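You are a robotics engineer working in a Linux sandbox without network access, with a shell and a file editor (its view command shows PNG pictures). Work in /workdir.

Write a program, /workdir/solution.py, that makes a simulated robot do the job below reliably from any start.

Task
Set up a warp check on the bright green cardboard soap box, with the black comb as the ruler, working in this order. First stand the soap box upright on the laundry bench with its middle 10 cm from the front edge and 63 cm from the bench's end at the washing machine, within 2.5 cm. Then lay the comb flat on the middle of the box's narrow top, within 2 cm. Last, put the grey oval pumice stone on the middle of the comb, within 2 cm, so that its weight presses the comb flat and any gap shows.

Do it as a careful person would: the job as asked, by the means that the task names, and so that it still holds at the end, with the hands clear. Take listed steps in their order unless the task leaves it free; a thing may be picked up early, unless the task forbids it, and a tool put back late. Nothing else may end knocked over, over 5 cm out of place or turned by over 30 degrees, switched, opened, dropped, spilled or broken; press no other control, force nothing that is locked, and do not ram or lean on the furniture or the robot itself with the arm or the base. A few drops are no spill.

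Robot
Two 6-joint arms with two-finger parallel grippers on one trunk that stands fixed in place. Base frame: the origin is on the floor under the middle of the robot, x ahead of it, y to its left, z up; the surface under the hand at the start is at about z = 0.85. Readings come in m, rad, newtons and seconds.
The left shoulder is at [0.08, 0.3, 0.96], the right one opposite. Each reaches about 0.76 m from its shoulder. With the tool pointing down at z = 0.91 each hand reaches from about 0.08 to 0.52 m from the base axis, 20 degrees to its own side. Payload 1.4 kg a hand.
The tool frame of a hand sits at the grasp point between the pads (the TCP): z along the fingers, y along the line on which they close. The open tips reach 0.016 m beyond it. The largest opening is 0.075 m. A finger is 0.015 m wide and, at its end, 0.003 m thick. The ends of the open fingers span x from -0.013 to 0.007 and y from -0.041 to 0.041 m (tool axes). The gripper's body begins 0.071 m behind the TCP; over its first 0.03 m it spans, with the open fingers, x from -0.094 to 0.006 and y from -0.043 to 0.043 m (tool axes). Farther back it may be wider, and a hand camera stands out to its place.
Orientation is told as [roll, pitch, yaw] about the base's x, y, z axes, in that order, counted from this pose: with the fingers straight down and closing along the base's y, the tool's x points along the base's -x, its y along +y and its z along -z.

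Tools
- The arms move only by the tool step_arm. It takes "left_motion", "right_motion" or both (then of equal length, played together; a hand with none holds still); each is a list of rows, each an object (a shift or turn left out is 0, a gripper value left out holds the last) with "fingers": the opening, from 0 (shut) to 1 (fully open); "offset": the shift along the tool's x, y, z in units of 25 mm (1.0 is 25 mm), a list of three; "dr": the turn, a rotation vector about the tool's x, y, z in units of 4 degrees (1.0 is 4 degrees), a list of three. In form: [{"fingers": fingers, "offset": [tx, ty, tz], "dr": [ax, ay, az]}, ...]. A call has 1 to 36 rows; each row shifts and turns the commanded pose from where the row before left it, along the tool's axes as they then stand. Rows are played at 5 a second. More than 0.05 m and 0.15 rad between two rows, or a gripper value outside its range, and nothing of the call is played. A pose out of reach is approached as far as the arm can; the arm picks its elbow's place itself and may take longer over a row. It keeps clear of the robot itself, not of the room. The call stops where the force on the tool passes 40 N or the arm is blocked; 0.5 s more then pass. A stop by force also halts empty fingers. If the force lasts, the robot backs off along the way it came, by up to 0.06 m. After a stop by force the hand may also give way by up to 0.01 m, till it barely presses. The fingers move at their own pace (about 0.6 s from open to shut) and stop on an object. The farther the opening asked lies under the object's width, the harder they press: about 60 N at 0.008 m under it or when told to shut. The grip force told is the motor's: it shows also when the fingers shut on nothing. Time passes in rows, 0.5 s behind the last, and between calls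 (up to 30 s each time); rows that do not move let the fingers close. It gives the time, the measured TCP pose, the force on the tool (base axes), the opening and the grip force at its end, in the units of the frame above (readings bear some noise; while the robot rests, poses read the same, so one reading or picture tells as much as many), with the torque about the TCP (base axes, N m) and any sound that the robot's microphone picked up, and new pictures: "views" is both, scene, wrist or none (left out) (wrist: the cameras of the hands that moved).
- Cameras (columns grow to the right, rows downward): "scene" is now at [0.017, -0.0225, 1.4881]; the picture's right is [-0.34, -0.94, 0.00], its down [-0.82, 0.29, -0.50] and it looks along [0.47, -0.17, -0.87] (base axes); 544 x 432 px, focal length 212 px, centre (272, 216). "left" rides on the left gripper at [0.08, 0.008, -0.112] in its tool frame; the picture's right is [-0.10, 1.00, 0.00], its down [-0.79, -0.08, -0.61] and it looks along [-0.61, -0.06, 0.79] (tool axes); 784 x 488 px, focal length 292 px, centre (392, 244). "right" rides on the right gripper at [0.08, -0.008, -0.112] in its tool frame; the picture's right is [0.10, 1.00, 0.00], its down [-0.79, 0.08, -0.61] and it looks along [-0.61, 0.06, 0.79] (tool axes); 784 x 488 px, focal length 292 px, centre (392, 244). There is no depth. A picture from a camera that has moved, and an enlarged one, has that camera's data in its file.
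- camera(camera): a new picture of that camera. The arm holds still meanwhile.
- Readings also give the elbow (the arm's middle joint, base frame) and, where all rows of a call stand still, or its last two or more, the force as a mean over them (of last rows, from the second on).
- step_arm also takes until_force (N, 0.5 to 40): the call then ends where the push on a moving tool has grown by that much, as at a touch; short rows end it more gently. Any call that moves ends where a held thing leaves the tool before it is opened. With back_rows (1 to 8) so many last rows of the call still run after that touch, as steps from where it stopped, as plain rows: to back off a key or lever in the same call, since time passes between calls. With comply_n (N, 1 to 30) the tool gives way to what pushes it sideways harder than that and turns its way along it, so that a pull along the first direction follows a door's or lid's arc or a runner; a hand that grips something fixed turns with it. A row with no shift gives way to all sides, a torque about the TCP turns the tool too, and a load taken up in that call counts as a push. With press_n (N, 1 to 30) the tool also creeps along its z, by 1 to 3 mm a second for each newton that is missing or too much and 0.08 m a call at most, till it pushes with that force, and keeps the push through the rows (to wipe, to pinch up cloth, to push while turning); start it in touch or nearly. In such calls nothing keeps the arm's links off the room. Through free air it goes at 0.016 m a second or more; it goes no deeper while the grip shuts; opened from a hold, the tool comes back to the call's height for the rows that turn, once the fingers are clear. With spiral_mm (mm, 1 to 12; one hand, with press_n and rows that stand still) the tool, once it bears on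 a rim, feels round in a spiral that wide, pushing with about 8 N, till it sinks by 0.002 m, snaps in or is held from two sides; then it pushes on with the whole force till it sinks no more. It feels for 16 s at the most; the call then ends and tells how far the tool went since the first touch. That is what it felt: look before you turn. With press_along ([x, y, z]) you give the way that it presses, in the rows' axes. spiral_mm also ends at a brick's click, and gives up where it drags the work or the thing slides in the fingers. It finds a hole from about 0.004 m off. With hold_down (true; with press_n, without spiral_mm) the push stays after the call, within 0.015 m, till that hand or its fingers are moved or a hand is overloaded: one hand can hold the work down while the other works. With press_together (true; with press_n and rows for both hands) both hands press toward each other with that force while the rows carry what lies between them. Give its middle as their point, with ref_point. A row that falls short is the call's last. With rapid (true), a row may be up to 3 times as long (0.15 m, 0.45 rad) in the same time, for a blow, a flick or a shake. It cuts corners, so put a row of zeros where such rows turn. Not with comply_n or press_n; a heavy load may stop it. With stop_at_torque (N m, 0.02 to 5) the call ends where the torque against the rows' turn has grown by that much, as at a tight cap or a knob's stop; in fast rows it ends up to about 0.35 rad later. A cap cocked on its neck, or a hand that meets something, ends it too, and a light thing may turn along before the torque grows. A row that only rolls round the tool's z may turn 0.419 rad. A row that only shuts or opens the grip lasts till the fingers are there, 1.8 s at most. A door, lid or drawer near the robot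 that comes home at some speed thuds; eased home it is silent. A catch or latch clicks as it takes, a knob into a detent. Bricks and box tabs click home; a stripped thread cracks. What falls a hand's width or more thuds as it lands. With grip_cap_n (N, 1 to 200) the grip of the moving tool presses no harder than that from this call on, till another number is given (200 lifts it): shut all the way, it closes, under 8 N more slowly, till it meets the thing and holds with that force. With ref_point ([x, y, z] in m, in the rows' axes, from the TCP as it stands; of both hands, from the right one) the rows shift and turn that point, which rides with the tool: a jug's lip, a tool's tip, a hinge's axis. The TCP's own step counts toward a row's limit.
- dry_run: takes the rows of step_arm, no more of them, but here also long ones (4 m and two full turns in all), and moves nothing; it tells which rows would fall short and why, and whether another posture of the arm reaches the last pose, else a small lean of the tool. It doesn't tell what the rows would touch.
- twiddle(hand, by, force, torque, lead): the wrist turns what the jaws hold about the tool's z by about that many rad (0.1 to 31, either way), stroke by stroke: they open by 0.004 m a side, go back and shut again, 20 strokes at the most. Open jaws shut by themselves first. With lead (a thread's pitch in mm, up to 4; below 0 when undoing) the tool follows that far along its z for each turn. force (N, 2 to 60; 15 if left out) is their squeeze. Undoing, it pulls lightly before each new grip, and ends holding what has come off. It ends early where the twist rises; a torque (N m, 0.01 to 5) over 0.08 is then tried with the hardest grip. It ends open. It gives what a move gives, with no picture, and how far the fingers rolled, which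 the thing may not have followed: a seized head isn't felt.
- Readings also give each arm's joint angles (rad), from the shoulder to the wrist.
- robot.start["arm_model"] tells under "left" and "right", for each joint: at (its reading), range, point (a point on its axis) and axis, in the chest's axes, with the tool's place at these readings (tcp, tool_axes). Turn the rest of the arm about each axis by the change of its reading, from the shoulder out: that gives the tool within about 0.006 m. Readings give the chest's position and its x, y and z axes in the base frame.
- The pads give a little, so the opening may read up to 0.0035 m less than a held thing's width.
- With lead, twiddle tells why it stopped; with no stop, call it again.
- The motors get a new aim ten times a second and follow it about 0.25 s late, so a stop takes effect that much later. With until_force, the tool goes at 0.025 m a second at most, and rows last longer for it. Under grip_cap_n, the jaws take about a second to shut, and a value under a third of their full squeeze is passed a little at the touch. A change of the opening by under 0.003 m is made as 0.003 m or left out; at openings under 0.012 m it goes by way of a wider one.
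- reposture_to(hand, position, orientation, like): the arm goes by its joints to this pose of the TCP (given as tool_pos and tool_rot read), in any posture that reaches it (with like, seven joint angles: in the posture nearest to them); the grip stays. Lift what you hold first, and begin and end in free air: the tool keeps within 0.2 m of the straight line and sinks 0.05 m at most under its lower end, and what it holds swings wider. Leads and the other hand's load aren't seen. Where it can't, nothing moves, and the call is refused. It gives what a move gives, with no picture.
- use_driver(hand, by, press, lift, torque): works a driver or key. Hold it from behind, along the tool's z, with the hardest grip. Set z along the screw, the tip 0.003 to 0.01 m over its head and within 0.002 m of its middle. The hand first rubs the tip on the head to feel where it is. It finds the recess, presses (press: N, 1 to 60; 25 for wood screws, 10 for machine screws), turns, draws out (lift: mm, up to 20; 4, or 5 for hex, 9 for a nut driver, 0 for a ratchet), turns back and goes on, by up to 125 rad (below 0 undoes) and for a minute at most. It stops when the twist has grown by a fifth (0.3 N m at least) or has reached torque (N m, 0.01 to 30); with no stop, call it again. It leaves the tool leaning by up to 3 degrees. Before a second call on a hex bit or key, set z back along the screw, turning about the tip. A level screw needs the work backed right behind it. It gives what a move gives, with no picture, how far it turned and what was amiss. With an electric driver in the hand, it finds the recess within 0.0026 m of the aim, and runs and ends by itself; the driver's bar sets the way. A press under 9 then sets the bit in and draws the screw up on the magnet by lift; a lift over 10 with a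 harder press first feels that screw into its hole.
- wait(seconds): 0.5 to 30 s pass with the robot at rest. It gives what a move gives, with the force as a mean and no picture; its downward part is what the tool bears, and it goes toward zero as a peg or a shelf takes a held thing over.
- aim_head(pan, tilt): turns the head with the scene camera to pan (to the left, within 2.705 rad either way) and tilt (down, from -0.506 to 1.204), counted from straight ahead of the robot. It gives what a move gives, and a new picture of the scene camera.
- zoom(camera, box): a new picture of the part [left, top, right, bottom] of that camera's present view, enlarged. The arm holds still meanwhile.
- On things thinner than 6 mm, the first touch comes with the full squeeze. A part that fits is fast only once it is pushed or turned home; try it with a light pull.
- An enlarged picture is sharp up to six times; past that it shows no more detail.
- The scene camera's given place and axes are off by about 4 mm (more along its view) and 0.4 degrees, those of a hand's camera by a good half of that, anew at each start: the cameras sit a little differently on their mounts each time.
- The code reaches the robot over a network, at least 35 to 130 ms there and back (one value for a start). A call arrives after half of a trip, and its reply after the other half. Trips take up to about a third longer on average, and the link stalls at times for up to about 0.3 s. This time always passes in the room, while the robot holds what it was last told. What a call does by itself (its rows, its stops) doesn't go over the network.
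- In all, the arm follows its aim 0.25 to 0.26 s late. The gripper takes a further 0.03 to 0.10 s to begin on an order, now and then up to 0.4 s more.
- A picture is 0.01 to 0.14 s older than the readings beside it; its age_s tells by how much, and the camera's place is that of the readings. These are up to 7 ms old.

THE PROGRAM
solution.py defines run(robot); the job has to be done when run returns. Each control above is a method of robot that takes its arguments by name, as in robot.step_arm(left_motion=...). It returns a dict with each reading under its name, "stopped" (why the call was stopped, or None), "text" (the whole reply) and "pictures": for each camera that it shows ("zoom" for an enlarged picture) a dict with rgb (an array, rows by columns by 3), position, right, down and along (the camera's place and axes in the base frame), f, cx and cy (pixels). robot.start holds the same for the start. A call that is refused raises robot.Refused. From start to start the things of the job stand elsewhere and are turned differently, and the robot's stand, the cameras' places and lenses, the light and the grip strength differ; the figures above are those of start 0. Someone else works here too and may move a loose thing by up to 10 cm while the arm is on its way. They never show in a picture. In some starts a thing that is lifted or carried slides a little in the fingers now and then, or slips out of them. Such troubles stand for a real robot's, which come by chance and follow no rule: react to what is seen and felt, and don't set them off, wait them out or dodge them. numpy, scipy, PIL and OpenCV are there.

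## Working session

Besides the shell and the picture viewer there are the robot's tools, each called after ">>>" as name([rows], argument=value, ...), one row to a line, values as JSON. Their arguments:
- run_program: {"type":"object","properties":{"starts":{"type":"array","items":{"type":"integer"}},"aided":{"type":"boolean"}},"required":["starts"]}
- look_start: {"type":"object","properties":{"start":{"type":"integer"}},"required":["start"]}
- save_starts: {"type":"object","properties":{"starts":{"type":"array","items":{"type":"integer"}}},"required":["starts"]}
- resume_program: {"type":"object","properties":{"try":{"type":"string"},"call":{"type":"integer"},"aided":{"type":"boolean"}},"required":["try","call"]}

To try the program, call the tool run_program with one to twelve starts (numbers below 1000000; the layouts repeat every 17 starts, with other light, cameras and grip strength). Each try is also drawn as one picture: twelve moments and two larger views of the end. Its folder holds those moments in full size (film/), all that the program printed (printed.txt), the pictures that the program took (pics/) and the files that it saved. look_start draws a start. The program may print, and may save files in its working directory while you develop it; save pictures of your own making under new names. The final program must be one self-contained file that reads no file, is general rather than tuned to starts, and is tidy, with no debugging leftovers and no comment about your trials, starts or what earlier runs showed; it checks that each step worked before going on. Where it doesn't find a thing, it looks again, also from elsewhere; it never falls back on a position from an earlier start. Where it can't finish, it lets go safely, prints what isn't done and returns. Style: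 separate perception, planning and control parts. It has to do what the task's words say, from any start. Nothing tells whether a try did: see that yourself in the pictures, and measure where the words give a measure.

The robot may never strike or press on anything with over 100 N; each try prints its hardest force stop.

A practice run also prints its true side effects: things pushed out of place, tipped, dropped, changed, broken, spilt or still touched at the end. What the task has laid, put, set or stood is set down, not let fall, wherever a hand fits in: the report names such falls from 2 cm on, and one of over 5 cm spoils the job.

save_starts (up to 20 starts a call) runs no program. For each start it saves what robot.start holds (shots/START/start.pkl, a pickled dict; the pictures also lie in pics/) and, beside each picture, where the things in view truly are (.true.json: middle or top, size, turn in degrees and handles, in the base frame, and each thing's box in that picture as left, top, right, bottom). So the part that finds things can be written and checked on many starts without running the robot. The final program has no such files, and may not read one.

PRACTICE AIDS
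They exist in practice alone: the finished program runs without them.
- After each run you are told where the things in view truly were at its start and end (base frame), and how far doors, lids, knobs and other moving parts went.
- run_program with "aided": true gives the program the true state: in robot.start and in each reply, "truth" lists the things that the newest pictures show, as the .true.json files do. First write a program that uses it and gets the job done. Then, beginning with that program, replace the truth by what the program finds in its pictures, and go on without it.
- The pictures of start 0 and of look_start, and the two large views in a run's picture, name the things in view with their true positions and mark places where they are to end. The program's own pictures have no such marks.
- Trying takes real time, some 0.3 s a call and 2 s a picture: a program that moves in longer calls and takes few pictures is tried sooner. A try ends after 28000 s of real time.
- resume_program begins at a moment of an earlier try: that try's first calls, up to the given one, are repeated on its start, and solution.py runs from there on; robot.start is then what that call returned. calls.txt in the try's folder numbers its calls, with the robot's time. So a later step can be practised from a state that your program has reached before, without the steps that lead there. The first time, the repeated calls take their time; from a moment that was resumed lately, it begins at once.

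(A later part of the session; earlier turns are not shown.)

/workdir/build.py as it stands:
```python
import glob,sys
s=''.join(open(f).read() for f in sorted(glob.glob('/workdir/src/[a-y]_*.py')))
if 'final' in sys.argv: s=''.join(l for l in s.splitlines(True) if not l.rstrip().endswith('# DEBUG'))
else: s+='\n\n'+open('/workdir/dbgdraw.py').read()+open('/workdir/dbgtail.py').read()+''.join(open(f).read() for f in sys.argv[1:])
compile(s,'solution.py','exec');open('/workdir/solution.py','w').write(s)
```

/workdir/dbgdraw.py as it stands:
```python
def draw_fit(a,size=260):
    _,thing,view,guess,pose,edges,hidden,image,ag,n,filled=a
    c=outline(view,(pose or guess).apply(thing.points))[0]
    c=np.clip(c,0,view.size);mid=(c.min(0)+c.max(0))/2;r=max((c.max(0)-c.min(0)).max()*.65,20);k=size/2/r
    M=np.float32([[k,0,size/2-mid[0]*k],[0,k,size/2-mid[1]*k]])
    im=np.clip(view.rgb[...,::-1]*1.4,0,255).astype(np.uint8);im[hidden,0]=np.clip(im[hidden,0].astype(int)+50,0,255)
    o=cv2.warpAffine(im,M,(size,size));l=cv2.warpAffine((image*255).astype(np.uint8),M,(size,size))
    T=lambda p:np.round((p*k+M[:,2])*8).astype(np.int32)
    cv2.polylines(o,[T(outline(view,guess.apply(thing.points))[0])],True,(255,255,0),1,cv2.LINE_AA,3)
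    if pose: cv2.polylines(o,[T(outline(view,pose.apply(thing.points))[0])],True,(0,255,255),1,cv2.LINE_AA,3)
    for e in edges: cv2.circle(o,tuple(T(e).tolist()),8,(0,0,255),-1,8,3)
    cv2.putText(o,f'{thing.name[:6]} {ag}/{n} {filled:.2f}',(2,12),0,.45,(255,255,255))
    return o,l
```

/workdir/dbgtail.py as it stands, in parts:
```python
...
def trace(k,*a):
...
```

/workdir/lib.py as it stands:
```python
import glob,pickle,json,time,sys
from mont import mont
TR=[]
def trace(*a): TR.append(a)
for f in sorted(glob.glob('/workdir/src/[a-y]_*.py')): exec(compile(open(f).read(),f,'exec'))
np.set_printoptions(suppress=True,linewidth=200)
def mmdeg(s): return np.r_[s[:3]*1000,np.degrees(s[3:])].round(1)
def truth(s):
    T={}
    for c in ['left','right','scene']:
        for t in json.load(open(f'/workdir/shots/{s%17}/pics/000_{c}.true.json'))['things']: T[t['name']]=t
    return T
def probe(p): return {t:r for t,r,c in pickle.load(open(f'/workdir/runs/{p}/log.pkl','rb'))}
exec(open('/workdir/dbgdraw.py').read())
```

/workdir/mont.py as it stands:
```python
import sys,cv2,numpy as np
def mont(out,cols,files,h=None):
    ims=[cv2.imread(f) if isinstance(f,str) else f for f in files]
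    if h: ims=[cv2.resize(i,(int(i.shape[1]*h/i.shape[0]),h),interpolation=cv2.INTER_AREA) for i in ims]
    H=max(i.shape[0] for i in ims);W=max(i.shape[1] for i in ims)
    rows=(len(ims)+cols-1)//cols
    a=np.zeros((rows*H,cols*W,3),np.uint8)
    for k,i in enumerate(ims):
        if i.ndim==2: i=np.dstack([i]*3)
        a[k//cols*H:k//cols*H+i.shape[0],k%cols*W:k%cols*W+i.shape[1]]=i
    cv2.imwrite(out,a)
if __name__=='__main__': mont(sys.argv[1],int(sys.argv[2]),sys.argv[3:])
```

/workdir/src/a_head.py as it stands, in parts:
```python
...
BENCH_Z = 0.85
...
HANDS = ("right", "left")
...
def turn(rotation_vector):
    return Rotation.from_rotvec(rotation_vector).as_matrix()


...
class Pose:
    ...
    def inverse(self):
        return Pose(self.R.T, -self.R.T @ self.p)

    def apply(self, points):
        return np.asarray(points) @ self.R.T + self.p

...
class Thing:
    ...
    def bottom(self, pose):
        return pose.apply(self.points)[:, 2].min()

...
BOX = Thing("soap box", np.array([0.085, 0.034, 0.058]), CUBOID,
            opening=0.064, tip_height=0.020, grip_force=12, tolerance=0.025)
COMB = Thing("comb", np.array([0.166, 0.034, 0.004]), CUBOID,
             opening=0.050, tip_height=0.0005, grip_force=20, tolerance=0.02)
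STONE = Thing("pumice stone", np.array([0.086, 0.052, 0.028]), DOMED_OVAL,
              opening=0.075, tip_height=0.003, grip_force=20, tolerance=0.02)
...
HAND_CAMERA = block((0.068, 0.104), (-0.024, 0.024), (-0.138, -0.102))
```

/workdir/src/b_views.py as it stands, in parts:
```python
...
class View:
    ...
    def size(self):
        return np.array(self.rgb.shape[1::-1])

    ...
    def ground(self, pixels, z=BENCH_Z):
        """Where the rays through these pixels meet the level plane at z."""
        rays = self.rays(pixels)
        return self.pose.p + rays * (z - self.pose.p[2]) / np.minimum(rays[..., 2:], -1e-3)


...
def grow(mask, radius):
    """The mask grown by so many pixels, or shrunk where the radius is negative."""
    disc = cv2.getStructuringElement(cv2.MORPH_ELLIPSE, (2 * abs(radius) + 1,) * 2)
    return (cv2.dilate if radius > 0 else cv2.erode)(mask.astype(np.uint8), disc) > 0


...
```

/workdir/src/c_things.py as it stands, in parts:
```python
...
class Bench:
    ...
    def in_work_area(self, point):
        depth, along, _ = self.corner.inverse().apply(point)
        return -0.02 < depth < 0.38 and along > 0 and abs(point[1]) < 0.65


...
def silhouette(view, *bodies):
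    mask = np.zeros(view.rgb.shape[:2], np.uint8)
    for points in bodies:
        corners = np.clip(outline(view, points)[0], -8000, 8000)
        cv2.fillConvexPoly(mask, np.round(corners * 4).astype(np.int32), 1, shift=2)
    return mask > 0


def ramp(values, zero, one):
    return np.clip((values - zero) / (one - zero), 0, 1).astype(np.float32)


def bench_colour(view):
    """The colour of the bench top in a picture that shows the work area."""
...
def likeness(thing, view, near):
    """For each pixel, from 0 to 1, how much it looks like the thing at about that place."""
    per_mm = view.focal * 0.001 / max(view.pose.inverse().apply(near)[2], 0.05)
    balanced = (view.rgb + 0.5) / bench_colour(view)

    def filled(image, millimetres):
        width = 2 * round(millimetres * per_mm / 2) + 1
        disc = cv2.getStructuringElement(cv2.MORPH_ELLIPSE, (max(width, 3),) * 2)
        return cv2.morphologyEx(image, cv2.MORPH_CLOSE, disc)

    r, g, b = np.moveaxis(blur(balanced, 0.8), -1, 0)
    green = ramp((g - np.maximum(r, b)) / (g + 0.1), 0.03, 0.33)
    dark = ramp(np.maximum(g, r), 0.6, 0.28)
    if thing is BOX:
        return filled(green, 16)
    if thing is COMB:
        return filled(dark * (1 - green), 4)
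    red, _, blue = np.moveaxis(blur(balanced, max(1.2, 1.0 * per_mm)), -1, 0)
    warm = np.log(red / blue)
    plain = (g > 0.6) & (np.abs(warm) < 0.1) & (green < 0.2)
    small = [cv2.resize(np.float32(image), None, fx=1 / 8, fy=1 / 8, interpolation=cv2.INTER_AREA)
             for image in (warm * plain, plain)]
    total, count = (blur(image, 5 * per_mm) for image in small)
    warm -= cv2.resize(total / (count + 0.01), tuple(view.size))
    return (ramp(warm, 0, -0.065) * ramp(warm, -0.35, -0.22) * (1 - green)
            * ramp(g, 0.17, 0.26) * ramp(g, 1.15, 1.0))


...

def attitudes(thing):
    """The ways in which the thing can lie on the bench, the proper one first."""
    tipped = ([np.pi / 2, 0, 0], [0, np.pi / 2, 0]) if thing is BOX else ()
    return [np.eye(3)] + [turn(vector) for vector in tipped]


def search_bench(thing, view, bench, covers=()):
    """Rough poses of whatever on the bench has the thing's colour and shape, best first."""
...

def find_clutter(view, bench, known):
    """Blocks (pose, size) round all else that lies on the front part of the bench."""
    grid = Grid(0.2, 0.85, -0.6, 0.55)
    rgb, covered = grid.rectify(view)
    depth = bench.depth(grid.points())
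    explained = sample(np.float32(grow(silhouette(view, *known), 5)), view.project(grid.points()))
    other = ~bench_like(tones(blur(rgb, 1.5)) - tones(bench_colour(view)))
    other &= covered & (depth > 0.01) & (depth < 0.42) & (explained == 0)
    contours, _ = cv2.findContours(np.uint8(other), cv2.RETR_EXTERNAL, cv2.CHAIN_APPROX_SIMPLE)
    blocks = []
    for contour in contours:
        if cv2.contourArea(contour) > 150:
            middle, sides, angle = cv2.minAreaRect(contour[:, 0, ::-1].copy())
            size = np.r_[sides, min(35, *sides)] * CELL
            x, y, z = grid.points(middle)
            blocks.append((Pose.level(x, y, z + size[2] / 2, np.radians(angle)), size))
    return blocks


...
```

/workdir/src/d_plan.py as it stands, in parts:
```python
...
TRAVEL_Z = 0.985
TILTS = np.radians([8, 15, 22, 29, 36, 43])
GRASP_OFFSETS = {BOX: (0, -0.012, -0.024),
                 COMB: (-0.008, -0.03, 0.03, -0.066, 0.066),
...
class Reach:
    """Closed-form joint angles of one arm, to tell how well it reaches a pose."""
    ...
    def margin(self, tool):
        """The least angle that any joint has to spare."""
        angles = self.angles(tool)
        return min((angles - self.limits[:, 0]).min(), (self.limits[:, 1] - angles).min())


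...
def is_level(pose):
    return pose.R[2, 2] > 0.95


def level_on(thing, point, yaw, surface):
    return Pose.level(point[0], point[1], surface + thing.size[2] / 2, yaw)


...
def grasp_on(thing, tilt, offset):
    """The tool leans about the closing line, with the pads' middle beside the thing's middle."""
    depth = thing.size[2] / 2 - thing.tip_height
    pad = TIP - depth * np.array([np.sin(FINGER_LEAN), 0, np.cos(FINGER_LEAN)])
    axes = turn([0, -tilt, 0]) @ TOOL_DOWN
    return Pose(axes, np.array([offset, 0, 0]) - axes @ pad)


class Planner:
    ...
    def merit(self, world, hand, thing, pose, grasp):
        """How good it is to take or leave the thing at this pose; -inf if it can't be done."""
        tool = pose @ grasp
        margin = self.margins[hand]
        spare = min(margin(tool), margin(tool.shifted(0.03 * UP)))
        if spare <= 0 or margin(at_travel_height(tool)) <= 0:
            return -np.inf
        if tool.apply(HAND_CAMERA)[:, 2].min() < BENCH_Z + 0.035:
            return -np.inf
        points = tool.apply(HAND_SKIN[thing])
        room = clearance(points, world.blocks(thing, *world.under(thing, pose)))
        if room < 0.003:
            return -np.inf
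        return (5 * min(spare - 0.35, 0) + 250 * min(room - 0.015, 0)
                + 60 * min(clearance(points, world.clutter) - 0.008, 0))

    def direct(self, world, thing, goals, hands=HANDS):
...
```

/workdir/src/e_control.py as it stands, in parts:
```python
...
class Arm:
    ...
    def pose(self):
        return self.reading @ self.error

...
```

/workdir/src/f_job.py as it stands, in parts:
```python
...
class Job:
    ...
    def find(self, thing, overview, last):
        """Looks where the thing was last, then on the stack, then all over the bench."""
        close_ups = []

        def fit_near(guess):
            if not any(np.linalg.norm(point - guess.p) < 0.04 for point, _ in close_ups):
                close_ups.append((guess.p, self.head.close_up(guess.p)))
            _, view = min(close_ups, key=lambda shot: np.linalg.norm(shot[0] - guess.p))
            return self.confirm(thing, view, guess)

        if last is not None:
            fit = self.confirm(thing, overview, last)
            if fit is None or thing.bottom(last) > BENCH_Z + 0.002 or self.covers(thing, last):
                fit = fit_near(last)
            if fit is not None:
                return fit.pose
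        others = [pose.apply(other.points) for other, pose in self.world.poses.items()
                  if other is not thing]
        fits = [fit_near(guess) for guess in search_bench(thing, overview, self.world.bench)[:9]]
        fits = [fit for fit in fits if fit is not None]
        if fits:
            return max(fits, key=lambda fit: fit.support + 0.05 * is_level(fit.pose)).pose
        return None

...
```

View /workdir/start0/pics/000_scene.png

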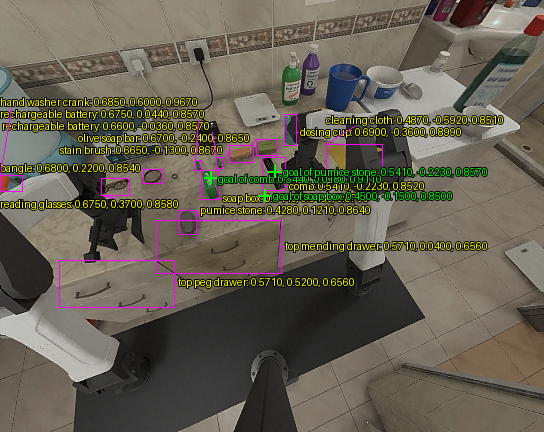

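View /workdir/runs/005_start0/fits.png

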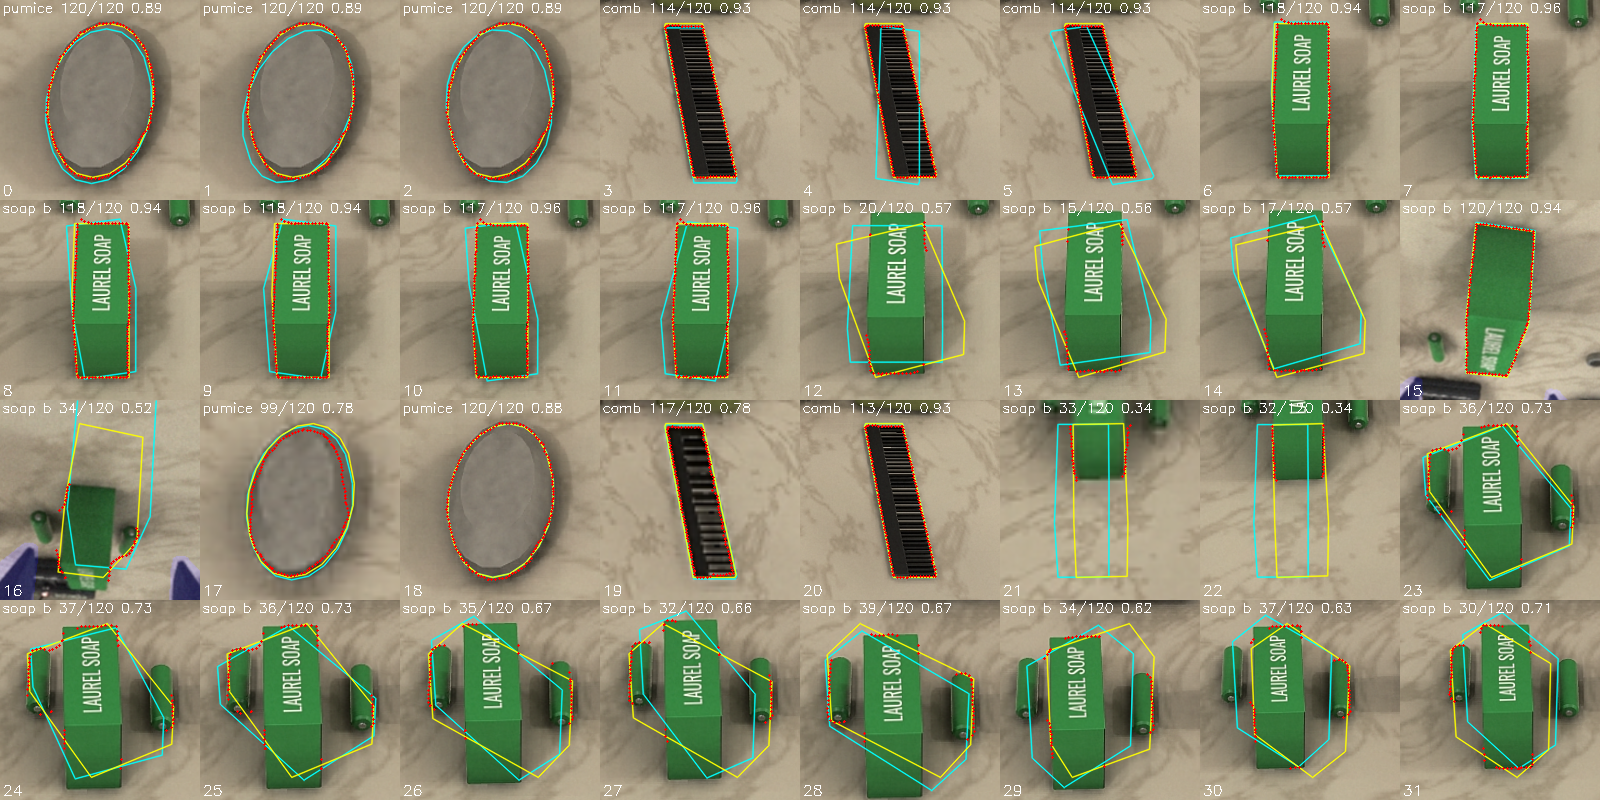

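```bash
cd /workdir && cat t8.py && cat > t9.py <<'EOF'
from lib import *
st=pickle.load(open('shots/0/start.pkl','rb'))
R={h:Reach(st['arm_model'][h],np.array(st['chest position'])) for h in HANDS}
r=R['right'];print(r.base,r.shoulder_offset,r.upper,r.fore,r.wrist,r.centre_in_tool,r.limits, st['arm_model']['right']['range'])
for thing,offs in ((BOX,(0,-.024,-.034)),(COMB,(-.008,-.066,-.075)),(STONE,(0,-.01))):
  for tilt in (29,36,43,50,57,64):
    for off in offs:
        g=grasp_on(thing,np.radians(tilt),off)
        row=[]
        for y in (-.4,-.3,-.2,-.1,0,.05):
            xs=[x for x in np.arange(.3,.8,.005) if r.margin(level_on(thing,(x,y),0,BENCH_Z)@g)>0]
            row.append((round(min(xs),3),round(max(xs),3)) if xs else None)
        t=level_on(thing,(.5,0),0,BENCH_Z)@g
        print(thing.name,tilt,off,'cam',round(t.apply(HAND_CAMERA)[:,2].min()-BENCH_Z,3),[x and float(x[1]) for x in row])
EOF
python3 t9.py
```

```text
from lib import *
for s in range(17):
    r=pickle.load(open(f'shots/{s}/start.pkl','rb'));T=truth(s)
    R={h:Reach(r['arm_model'][h],np.array(r['chest position'])) for h in HANDS}
    P=Planner({h:R[h].margin for h in HANDS});top=T['laundry bench']['top']
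    w=World(Bench(Pose.level(top[0]-.37,top[1]-.775,.85,0)),{t:Pose(np.eye(3),np.array(T[t.name]['centre'])) for t in STACK},[])
    t=time.time();o=[]
    for k in range(7):
        th=next((x for x in STACK if w.miss(x)>.01),None)
        if th is None: break
        m=P.next_move(w,th)
        if m is None: o.append('NONE');break
        rt=carry_route(w,m.thing,m.start,m.goal,m.grasp)
        o.append(f"{m.hand[0]} {m.thing.name[:4]} t{np.degrees(np.arccos(-m.grasp.R[2,2])):.0f} {m.goal.p[:2].round(2)} y{np.degrees(m.goal.yaw):.0f} m{m.merit:.1f} h{max(m.thing.bottom(p) for p in rt)-.85:.3f}")
        w=w.with_thing(m.thing,m.goal)
    print(s,' | '.join(o),round(time.time()-t,1))
[ 0.06   -0.3     0.9601] 0.020000249998437525 0.2639481199023778 0.2522697564116634 0.07398295240150192 [-0.04398733 -0.00006419 -0.16632957] [[-3.10685628  0.48852372]
 [ 0.3         2.81411048]
 [-2.86635925  0.20542075]
 [-1.55223889  1.51954111]
 [-2.05954094  2.05943906]] [[-2.58309, 3.01942], [-1.53589, 2.05949], [0.0, 0.0], [0.03491, 3.05433], [-1.53589, 1.53589], [0.03491, 3.10669], [-2.05949, 2.05949]]
soap box 29 0 cam 0.075 [0.635, 0.645, 0.635, 0.6, 0.545, 0.505]
soap box 29 -0.024 cam 0.075 [0.655, 0.665, 0.655, 0.625, 0.57, 0.53]
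soap box 29 -0.034 cam 0.075 [0.665, 0.675, 0.665, 0.635, 0.58, 0.54]
soap box 36 0 cam 0.058 [0.665, 0.675, 0.665, 0.635, 0.58, 0.54]
soap box 36 -0.024 cam 0.058 [0.69, 0.7, 0.69, 0.66, 0.605, 0.565]
soap box 36 -0.034 cam 0.058 [0.7, 0.71, 0.7, 0.67, 0.615, 0.575]
soap box 43 0 cam 0.039 [0.695, 0.705, 0.695, 0.665, 0.615, 0.575]
soap box 43 -0.024 cam 0.039 [0.72, 0.73, 0.72, 0.69, 0.635, 0.6]
soap box 43 -0.034 cam 0.039 [0.73, 0.74, 0.73, 0.7, 0.645, 0.61]
soap box 50 0 cam 0.021 [0.725, 0.735, 0.725, 0.7, 0.645, 0.605]
soap box 50 -0.024 cam 0.021 [0.75, 0.76, 0.75, 0.72, 0.67, 0.63]
soap box 50 -0.034 cam 0.021 [0.76, 0.77, 0.76, 0.73, 0.68, 0.64]
soap box 57 0 cam 0.003 [0.755, 0.765, 0.755, 0.725, 0.675, 0.64]
soap box 57 -0.024 cam 0.003 [0.78, 0.785, 0.78, 0.75, 0.7, 0.665]
soap box 57 -0.034 cam 0.003 [0.79, 0.795, 0.79, 0.76, 0.71, 0.675]
soap box 64 0 cam -0.015 [0.775, 0.785, 0.775, 0.75, 0.7, 0.665]
soap box 64 -0.024 cam -0.015 [0.795, 0.795, 0.795, 0.775, 0.725, 0.69]
soap box 64 -0.034 cam -0.015 [0.795, 0.795, 0.795, 0.785, 0.735, 0.7]
comb 29 -0.008 cam 0.056 [0.65, 0.66, 0.65, 0.62, 0.56, 0.52]
comb 29 -0.066 cam 0.056 [0.705, 0.715, 0.705, 0.675, 0.62, 0.58]
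comb 29 -0.075 cam 0.056 [0.715, 0.725, 0.715, 0.685, 0.63, 0.59]
comb 36 -0.008 cam 0.038 [0.68, 0.69, 0.68, 0.65, 0.595, 0.555]
comb 36 -0.066 cam 0.038 [0.74, 0.75, 0.74, 0.71, 0.655, 0.615]
comb 36 -0.075 cam 0.038 [0.75, 0.76, 0.75, 0.72, 0.665, 0.625]
comb 43 -0.008 cam 0.019 [0.715, 0.72, 0.715, 0.685, 0.63, 0.59]
comb 43 -0.066 cam 0.019 [0.77, 0.78, 0.77, 0.74, 0.69, 0.65]
comb 43 -0.075 cam 0.019 [0.78, 0.79, 0.78, 0.75, 0.695, 0.66]
comb 50 -0.008 cam 0.001 [0.74, 0.75, 0.74, 0.715, 0.66, 0.625]
comb 50 -0.066 cam 0.001 [0.795, 0.795, 0.795, 0.77, 0.72, 0.685]
comb 50 -0.075 cam 0.001 [0.795, 0.795, 0.795, 0.78, 0.73, 0.69]
comb 57 -0.008 cam -0.018 [0.77, 0.78, 0.77, 0.74, 0.69, 0.655]
comb 57 -0.066 cam -0.018 [0.795, 0.795, 0.795, 0.795, 0.75, 0.715]
comb 57 -0.075 cam -0.018 [0.795, 0.795, 0.795, 0.795, 0.76, 0.725]
comb 64 -0.008 cam -0.036 [0.795, 0.795, 0.795, 0.765, 0.72, 0.685]
comb 64 -0.066 cam -0.036 [0.795, 0.795, 0.795, 0.795, 0.775, 0.74]
comb 64 -0.075 cam -0.036 [0.795, 0.795, 0.795, 0.795, 0.785, 0.75]
pumice stone 29 0 cam 0.058 [0.64, 0.65, 0.64, 0.61, 0.55, 0.51]
pumice stone 29 -0.01 cam 0.058 [0.65, 0.66, 0.65, 0.62, 0.56, 0.52]
pumice stone 36 0 cam 0.041 [0.67, 0.68, 0.67, 0.64, 0.585, 0.545]
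pumice stone 36 -0.01 cam 0.041 [0.68, 0.69, 0.68, 0.65, 0.595, 0.555]
pumice stone 43 0 cam 0.023 [0.7, 0.71, 0.7, 0.67, 0.62, 0.58]
pumice stone 43 -0.01 cam 0.023 [0.71, 0.72, 0.71, 0.68, 0.63, 0.59]
pumice stone 50 0 cam 0.004 [0.73, 0.74, 0.73, 0.7, 0.65, 0.61]
pumice stone 50 -0.01 cam 0.004 [0.74, 0.75, 0.74, 0.71, 0.66, 0.62]
pumice stone 57 0 cam -0.014 [0.755, 0.765, 0.755, 0.73, 0.675, 0.64]
pumice stone 57 -0.01 cam -0.014 [0.765, 0.775, 0.765, 0.74, 0.685, 0.65]
pumice stone 64 0 cam -0.031 [0.78, 0.785, 0.78, 0.75, 0.705, 0.67]
pumice stone 64 -0.01 cam -0.031 [0.79, 0.795, 0.79, 0.76, 0.715, 0.68]
```

```bash
cd /workdir && python3 mont.py v/a.png 2 runs/005_start0/pics/025_right.png runs/005_start0/pics/027_right.png runs/005_start0/film/*06*.png runs/005_start0/film/*07*.png 2>&1; ls runs/005_start0/film
```

```text
00_0s.png
01_8s.png
02_14s.png
03_15s.png
04_17s.png
05_19s.png
06_19s.png
07_22s.png
08_25s.png
09_34s.png
10_44s.png
11_45s.png
```

```bash
cd /workdir && python3 mont.py v/a.png 2 runs/005_start0/pics/025_right.png runs/005_start0/pics/027_right.png runs/005_start0/film/09_34s.png runs/005_start0/pics/028_zoom.png
```

```text
(no output)
```

View /workdir/v/a.png

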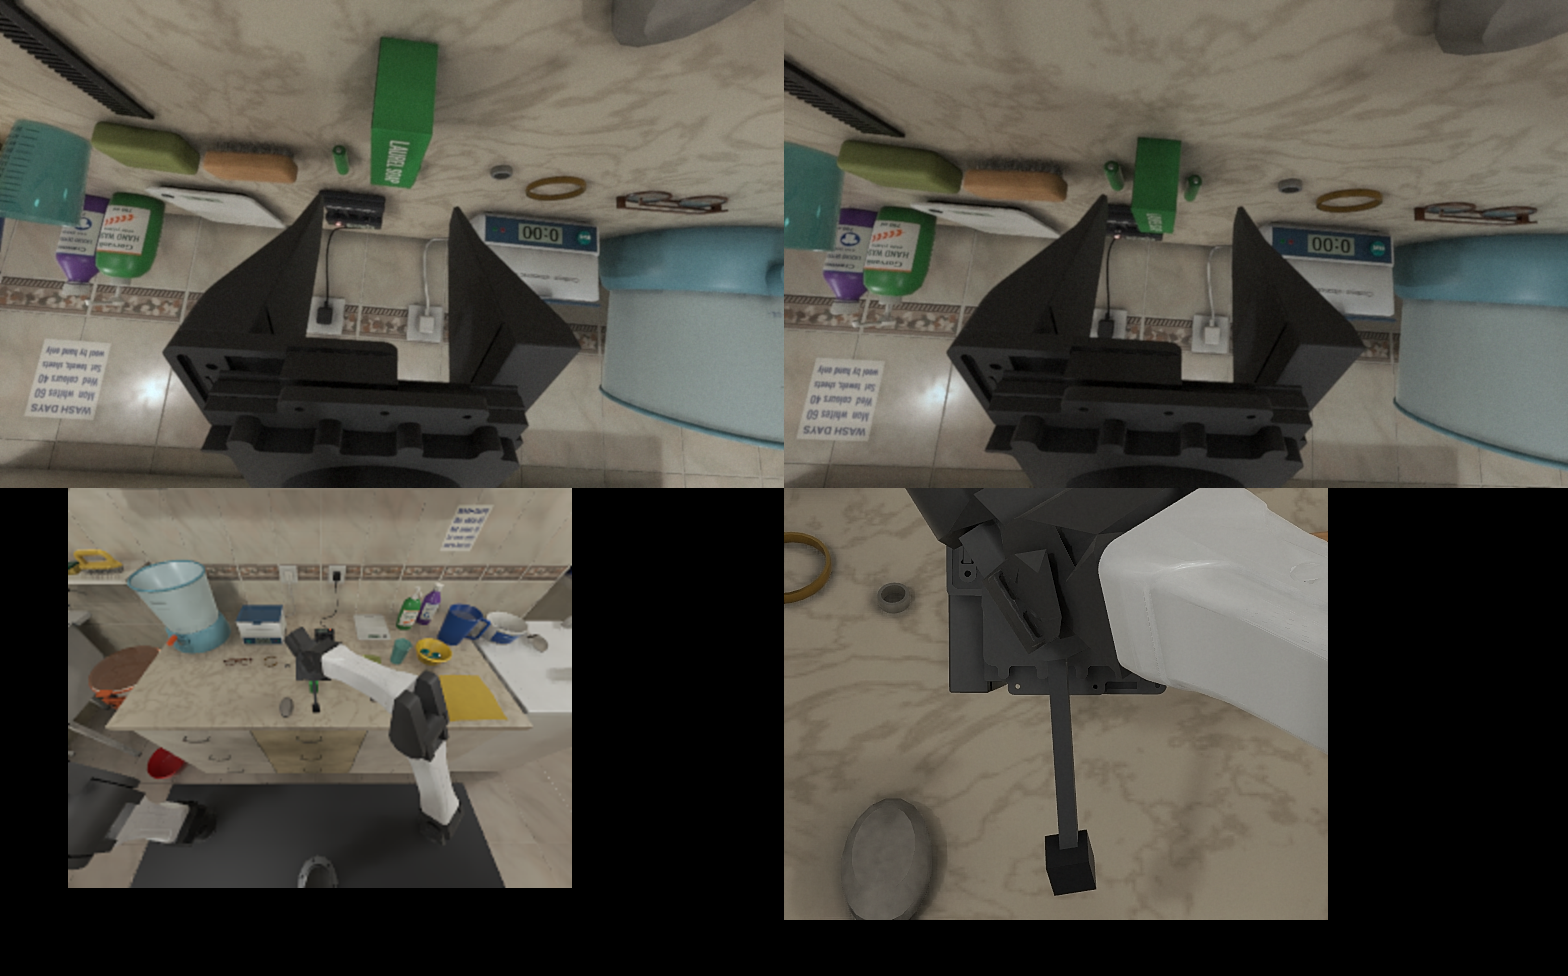

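```bash
cd /workdir && python3 - <<'EOF'
import re
def sub(f,a,b):
    s=open(f).read(); assert s.count(a)==1,(f,a,s.count(a)); open(f,'w').write(s.replace(a,b))
f='src/c_things.py'
sub(f,"""        return filled(green, 16)
""","""        lettering = ramp(np.log((g + b) / (2 * r)), 0.04, 0.12)
        return np.maximum(filled(green, 3), filled(green, 16) * lettering)
""")
s=open(f).read()
a=s.index('def attitudes');b=s.index('def find_clutter')
s=s[:a]+'''def search_bench(thing, view, bench, attitude=np.eye(3)):
    """Rough poses of whatever on the bench has the thing's colour and shape, best first."""
    thin = round(0.22 * thing.size[1] * view.focal / view.pose.inverse().apply(bench.mark)[2])
    mask = grow(grow(likeness(thing, view, bench.mark) > 0.45, 1), -1 - thin)
    labels, count = ndimage.label(mask)
    height = BENCH_Z - thing.bottom(Pose(attitude, np.zeros(3)))
    found = []
    for label in range(1, count + 1):
        blob = grow(labels == label, thin)
        place = view.ground(np.array(ndimage.center_of_mass(blob))[::-1], height)
        if blob.sum() < 80 or not bench.in_work_area(place):
            continue
        if thing is STONE and np.median(view.rgb[blob] / bench_colour(view)) < 0.42:
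            continue
        poses = [Pose(turn([0, 0, yaw]) @ attitude, place) for yaw in np.radians(range(-90, 90, 6))]
        models = [silhouette(view, pose.apply(thing.points)) for pose in poses]
        overlaps = np.array([(model & blob).sum() / (model | blob).sum() for model in models])
        peaks = overlaps == ndimage.maximum_filter1d(overlaps, 5, mode="wrap")
        found += [(overlaps[k], poses[k]) for k in np.flatnonzero(peaks & (overlaps > 0.4))]
    trace("search", thing.name, [round(float(f[0]), 2) for f in found])  # DEBUG
    return [pose for _, pose in sorted(found, key=lambda trial: -trial[0])]


'''+s[b:]
open(f,'w').write(s)
f='src/f_job.py'
sub(f,"""        others = [pose.apply(other.points) for other, pose in self.world.poses.items()
                  if other is not thing]
        fits = [fit_near(guess) for guess in search_bench(thing, overview, self.world.bench)[:9]]
""","""        fits = [fit_near(guess) for guess in search_bench(thing, overview, self.world.bench)[:4]]
""")
sub(f,"fit.support + 0.05 * is_level(fit.pose))","fit.support)")
f='src/d_plan.py'
sub(f,"TILTS = np.radians([8, 15, 22, 29, 36, 43])","TILTS = np.radians([8, 15, 22, 29, 36, 42, 47, 52])")
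sub(f,"BOX: (0, -0.012, -0.024),","BOX: (0, -0.012, -0.022, -0.03),")
sub(f,"""        if tool.apply(HAND_CAMERA)[:, 2].min() < BENCH_Z + 0.035:
            return -np.inf
""","""        camera_room = tool.apply(HAND_CAMERA)[:, 2].min() - BENCH_Z
        if camera_room < 0.01:
            return -np.inf
""")
sub(f,"""        return (5 * min(spare - 0.35, 0) + 250 * min(room - 0.015, 0)
""","""        return (5 * min(spare - 0.35, 0) + 250 * min(room - 0.015, 0)
                + 60 * min(camera_room - 0.035, 0)
""")
EOF
python3 build.py
```

```text
(no output)
```

>>> run_program(starts=[0,1])

```text
start 0: the program ran to its end; ended at 181 s after 101 calls; force stops 0; side effects: none; picture: runs/006_start0/film.png
truly, at the start (base frame, m): soap box middle [0.544, 0.018, 0.879], turned 0.0 degrees; laundry bench top [0.72, -0.005, 0.85], turned -90.0 degrees; comb middle [0.541, -0.223, 0.852], turned 0.0 degrees; pumice stone middle [0.428, 0.121, 0.864], turned 0.0 degrees; olive soap bar middle [0.67, -0.24, 0.865], turned -96.0 degrees; reading glasses middle [0.675, 0.37, 0.858], turned -86.0 degrees; bangle middle [0.68, 0.22, 0.854], turned -90.0 degrees; dosing cup middle [0.69, -0.36, 0.899], turned -90.0 degrees; cleaning cloth middle [0.487, -0.592, 0.851], its own corners [[0.371, -0.483, 0.851], [0.377, -0.701, 0.851], [0.597, -0.696, 0.851], [0.591, -0.478, 0.851]], 100% lying open; stain brush middle [0.665, -0.13, 0.867], turned -82.0 degrees; top peg drawer middle [0.571, 0.52, 0.656], slid to 0.0 (shut 0.0, open 0.43); rechargeable battery middle [0.66, -0.036, 0.857], turned -90.0 degrees; rechargeable battery middle [0.675, 0.044, 0.857], turned -90.0 degrees; capsule bowl middle [0.71, -0.52, 0.876], turned -90.0 degrees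; top mending drawer middle [0.571, 0.04, 0.656], slid to 0.0 (shut 0.0, open 0.43); hand washer crank middle [0.685, 0.6, 0.967], turned to 0.0 degrees (shut 0.0, open 360.0)
truly, at the end (base frame, m): soap box middle [0.447, -0.148, 0.879], turned 0.0 degrees; laundry bench top [0.72, -0.005, 0.85], turned -90.0 degrees; comb middle [0.439, -0.148, 0.91], turned -2.0 degrees; pumice stone middle [0.432, -0.149, 0.926], turned 0.0 degrees; cleaning cloth middle [0.487, -0.592, 0.851], its own corners [[0.371, -0.483, 0.851], [0.377, -0.701, 0.851], [0.597, -0.696, 0.851], [0.591, -0.478, 0.851]], 100% lying open
truly, parts that move: top peg drawer slides from 0 (shut) to 430 (open) mm: 0 at the start, 0 to 0 on the way, 0 at the end; top mending drawer slides from 0 (shut) to 430 (open) mm: 0 at the start, 0 to 0 on the way, 0 at the end; hand washer crank turns from 0 (shut) to 360 (open) degrees: 0 at the start, 0 to 0 on the way, 0 at the end; right arm of the reading glasses turns from 0 (shut) to 92 (open) degrees: -0 at the start, -0 to -0 on the way, -0 at the end; left arm of the reading glasses turns from 0 (shut) to 92 (open) degrees: -0 at the start, -0 to -0 on the way, -0 at the end; ultrasonic start button slides from 0 (shut) to 3 (open) mm: -0 at the start, -0 to -0 on the way, -0 at the end; dosing scale tare button slides from 0 (shut) to 2 (open) mm: -0 at the start, -0 to -0 on the way, -0 at the end; left detergent cupboard door turns from 0 (shut) to 105 (open) degrees: 0 at the start, 0 to 0 on the way, 0 at the end
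Trying again: the comb is no longer where it was.
Not done: no way to move the soap box.

start 1: the program ran to its end; ended at 203 s after 115 calls; force stops 0; side effects: none; picture: runs/006_start1/film.png
truly, at the start (base frame, m): soap box middle [0.487, -0.072, 0.879], turned 0.0 degrees; laundry bench top [0.72, -0.055, 0.85], turned -90.0 degrees; comb middle [0.443, -0.388, 0.852], turned 0.0 degrees; pumice stone middle [0.542, 0.054, 0.864], turned 0.0 degrees; olive soap bar middle [0.67, -0.29, 0.865], turned -96.0 degrees; reading glasses middle [0.675, 0.32, 0.858], turned -86.0 degrees; right arm of the reading glasses middle [0.681, 0.321, 0.865], turned to -0.0 degrees (shut 0.0, open 92.0); left arm of the reading glasses middle [0.681, 0.32, 0.859], turned to -0.0 degrees (shut 0.0, open 92.0); stain brush middle [0.665, -0.18, 0.867], turned -82.0 degrees; bangle middle [0.68, 0.17, 0.854], turned -90.0 degrees; dosing cup middle [0.69, -0.41, 0.899], turned -90.0 degrees; finger ring middle [0.65, 0.09, 0.854], turned -90.0 degrees; top peg drawer middle [0.571, 0.47, 0.656], slid to 0.0 (shut 0.0, open 0.43); rechargeable battery middle [0.66, -0.086, 0.857], turned -90.0 degrees; cleaning cloth middle [0.487, -0.642, 0.851], its own corners [[0.371, -0.533, 0.851], [0.377, -0.751, 0.851], [0.597, -0.746, 0.851], [0.591, -0.528, 0.851]], 100% lying open; ultrasonic start button middle [0.786, 0.286, 0.883], slid to -0.0 (shut 0.0, open 0.003)
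truly, at the end (base frame, m): soap box middle [0.447, -0.196, 0.879], turned 0.0 degrees; laundry bench top [0.72, -0.055, 0.85], turned -90.0 degrees; comb middle [0.445, -0.196, 0.91], turned -1.0 degrees; pumice stone middle [0.446, -0.198, 0.926], turned 0.0 degrees; cleaning cloth middle [0.487, -0.642, 0.851], its own corners [[0.371, -0.533, 0.851], [0.377, -0.751, 0.851], [0.597, -0.746, 0.851], [0.591, -0.528, 0.851]], 100% lying open
truly, parts that move: right arm of the reading glasses turns from 0 (shut) to 92 (open) degrees: -0 at the start, -0 to -0 on the way, -0 at the end; left arm of the reading glasses turns from 0 (shut) to 92 (open) degrees: -0 at the start, -0 to -0 on the way, -0 at the end; top peg drawer slides from 0 (shut) to 430 (open) mm: 0 at the start, 0 to 0 on the way, 0 at the end; ultrasonic start button slides from 0 (shut) to 3 (open) mm: -0 at the start, -0 to -0 on the way, -0 at the end; hand washer crank turns from 0 (shut) to 360 (open) degrees: 0 at the start, 0 to 0 on the way, 0 at the end; top mending drawer slides from 0 (shut) to 430 (open) mm: 0 at the start, 0 to 0 on the way, 0 at the end; left charger spring contact slides from 0 (shut) to 4 (open) mm: -0 at the start, -0 to -0 on the way, -0 at the end; dosing scale tare button slides from 0 (shut) to 2 (open) mm: -0 at the start, -0 to -0 on the way, -0 at the end
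Done.
```

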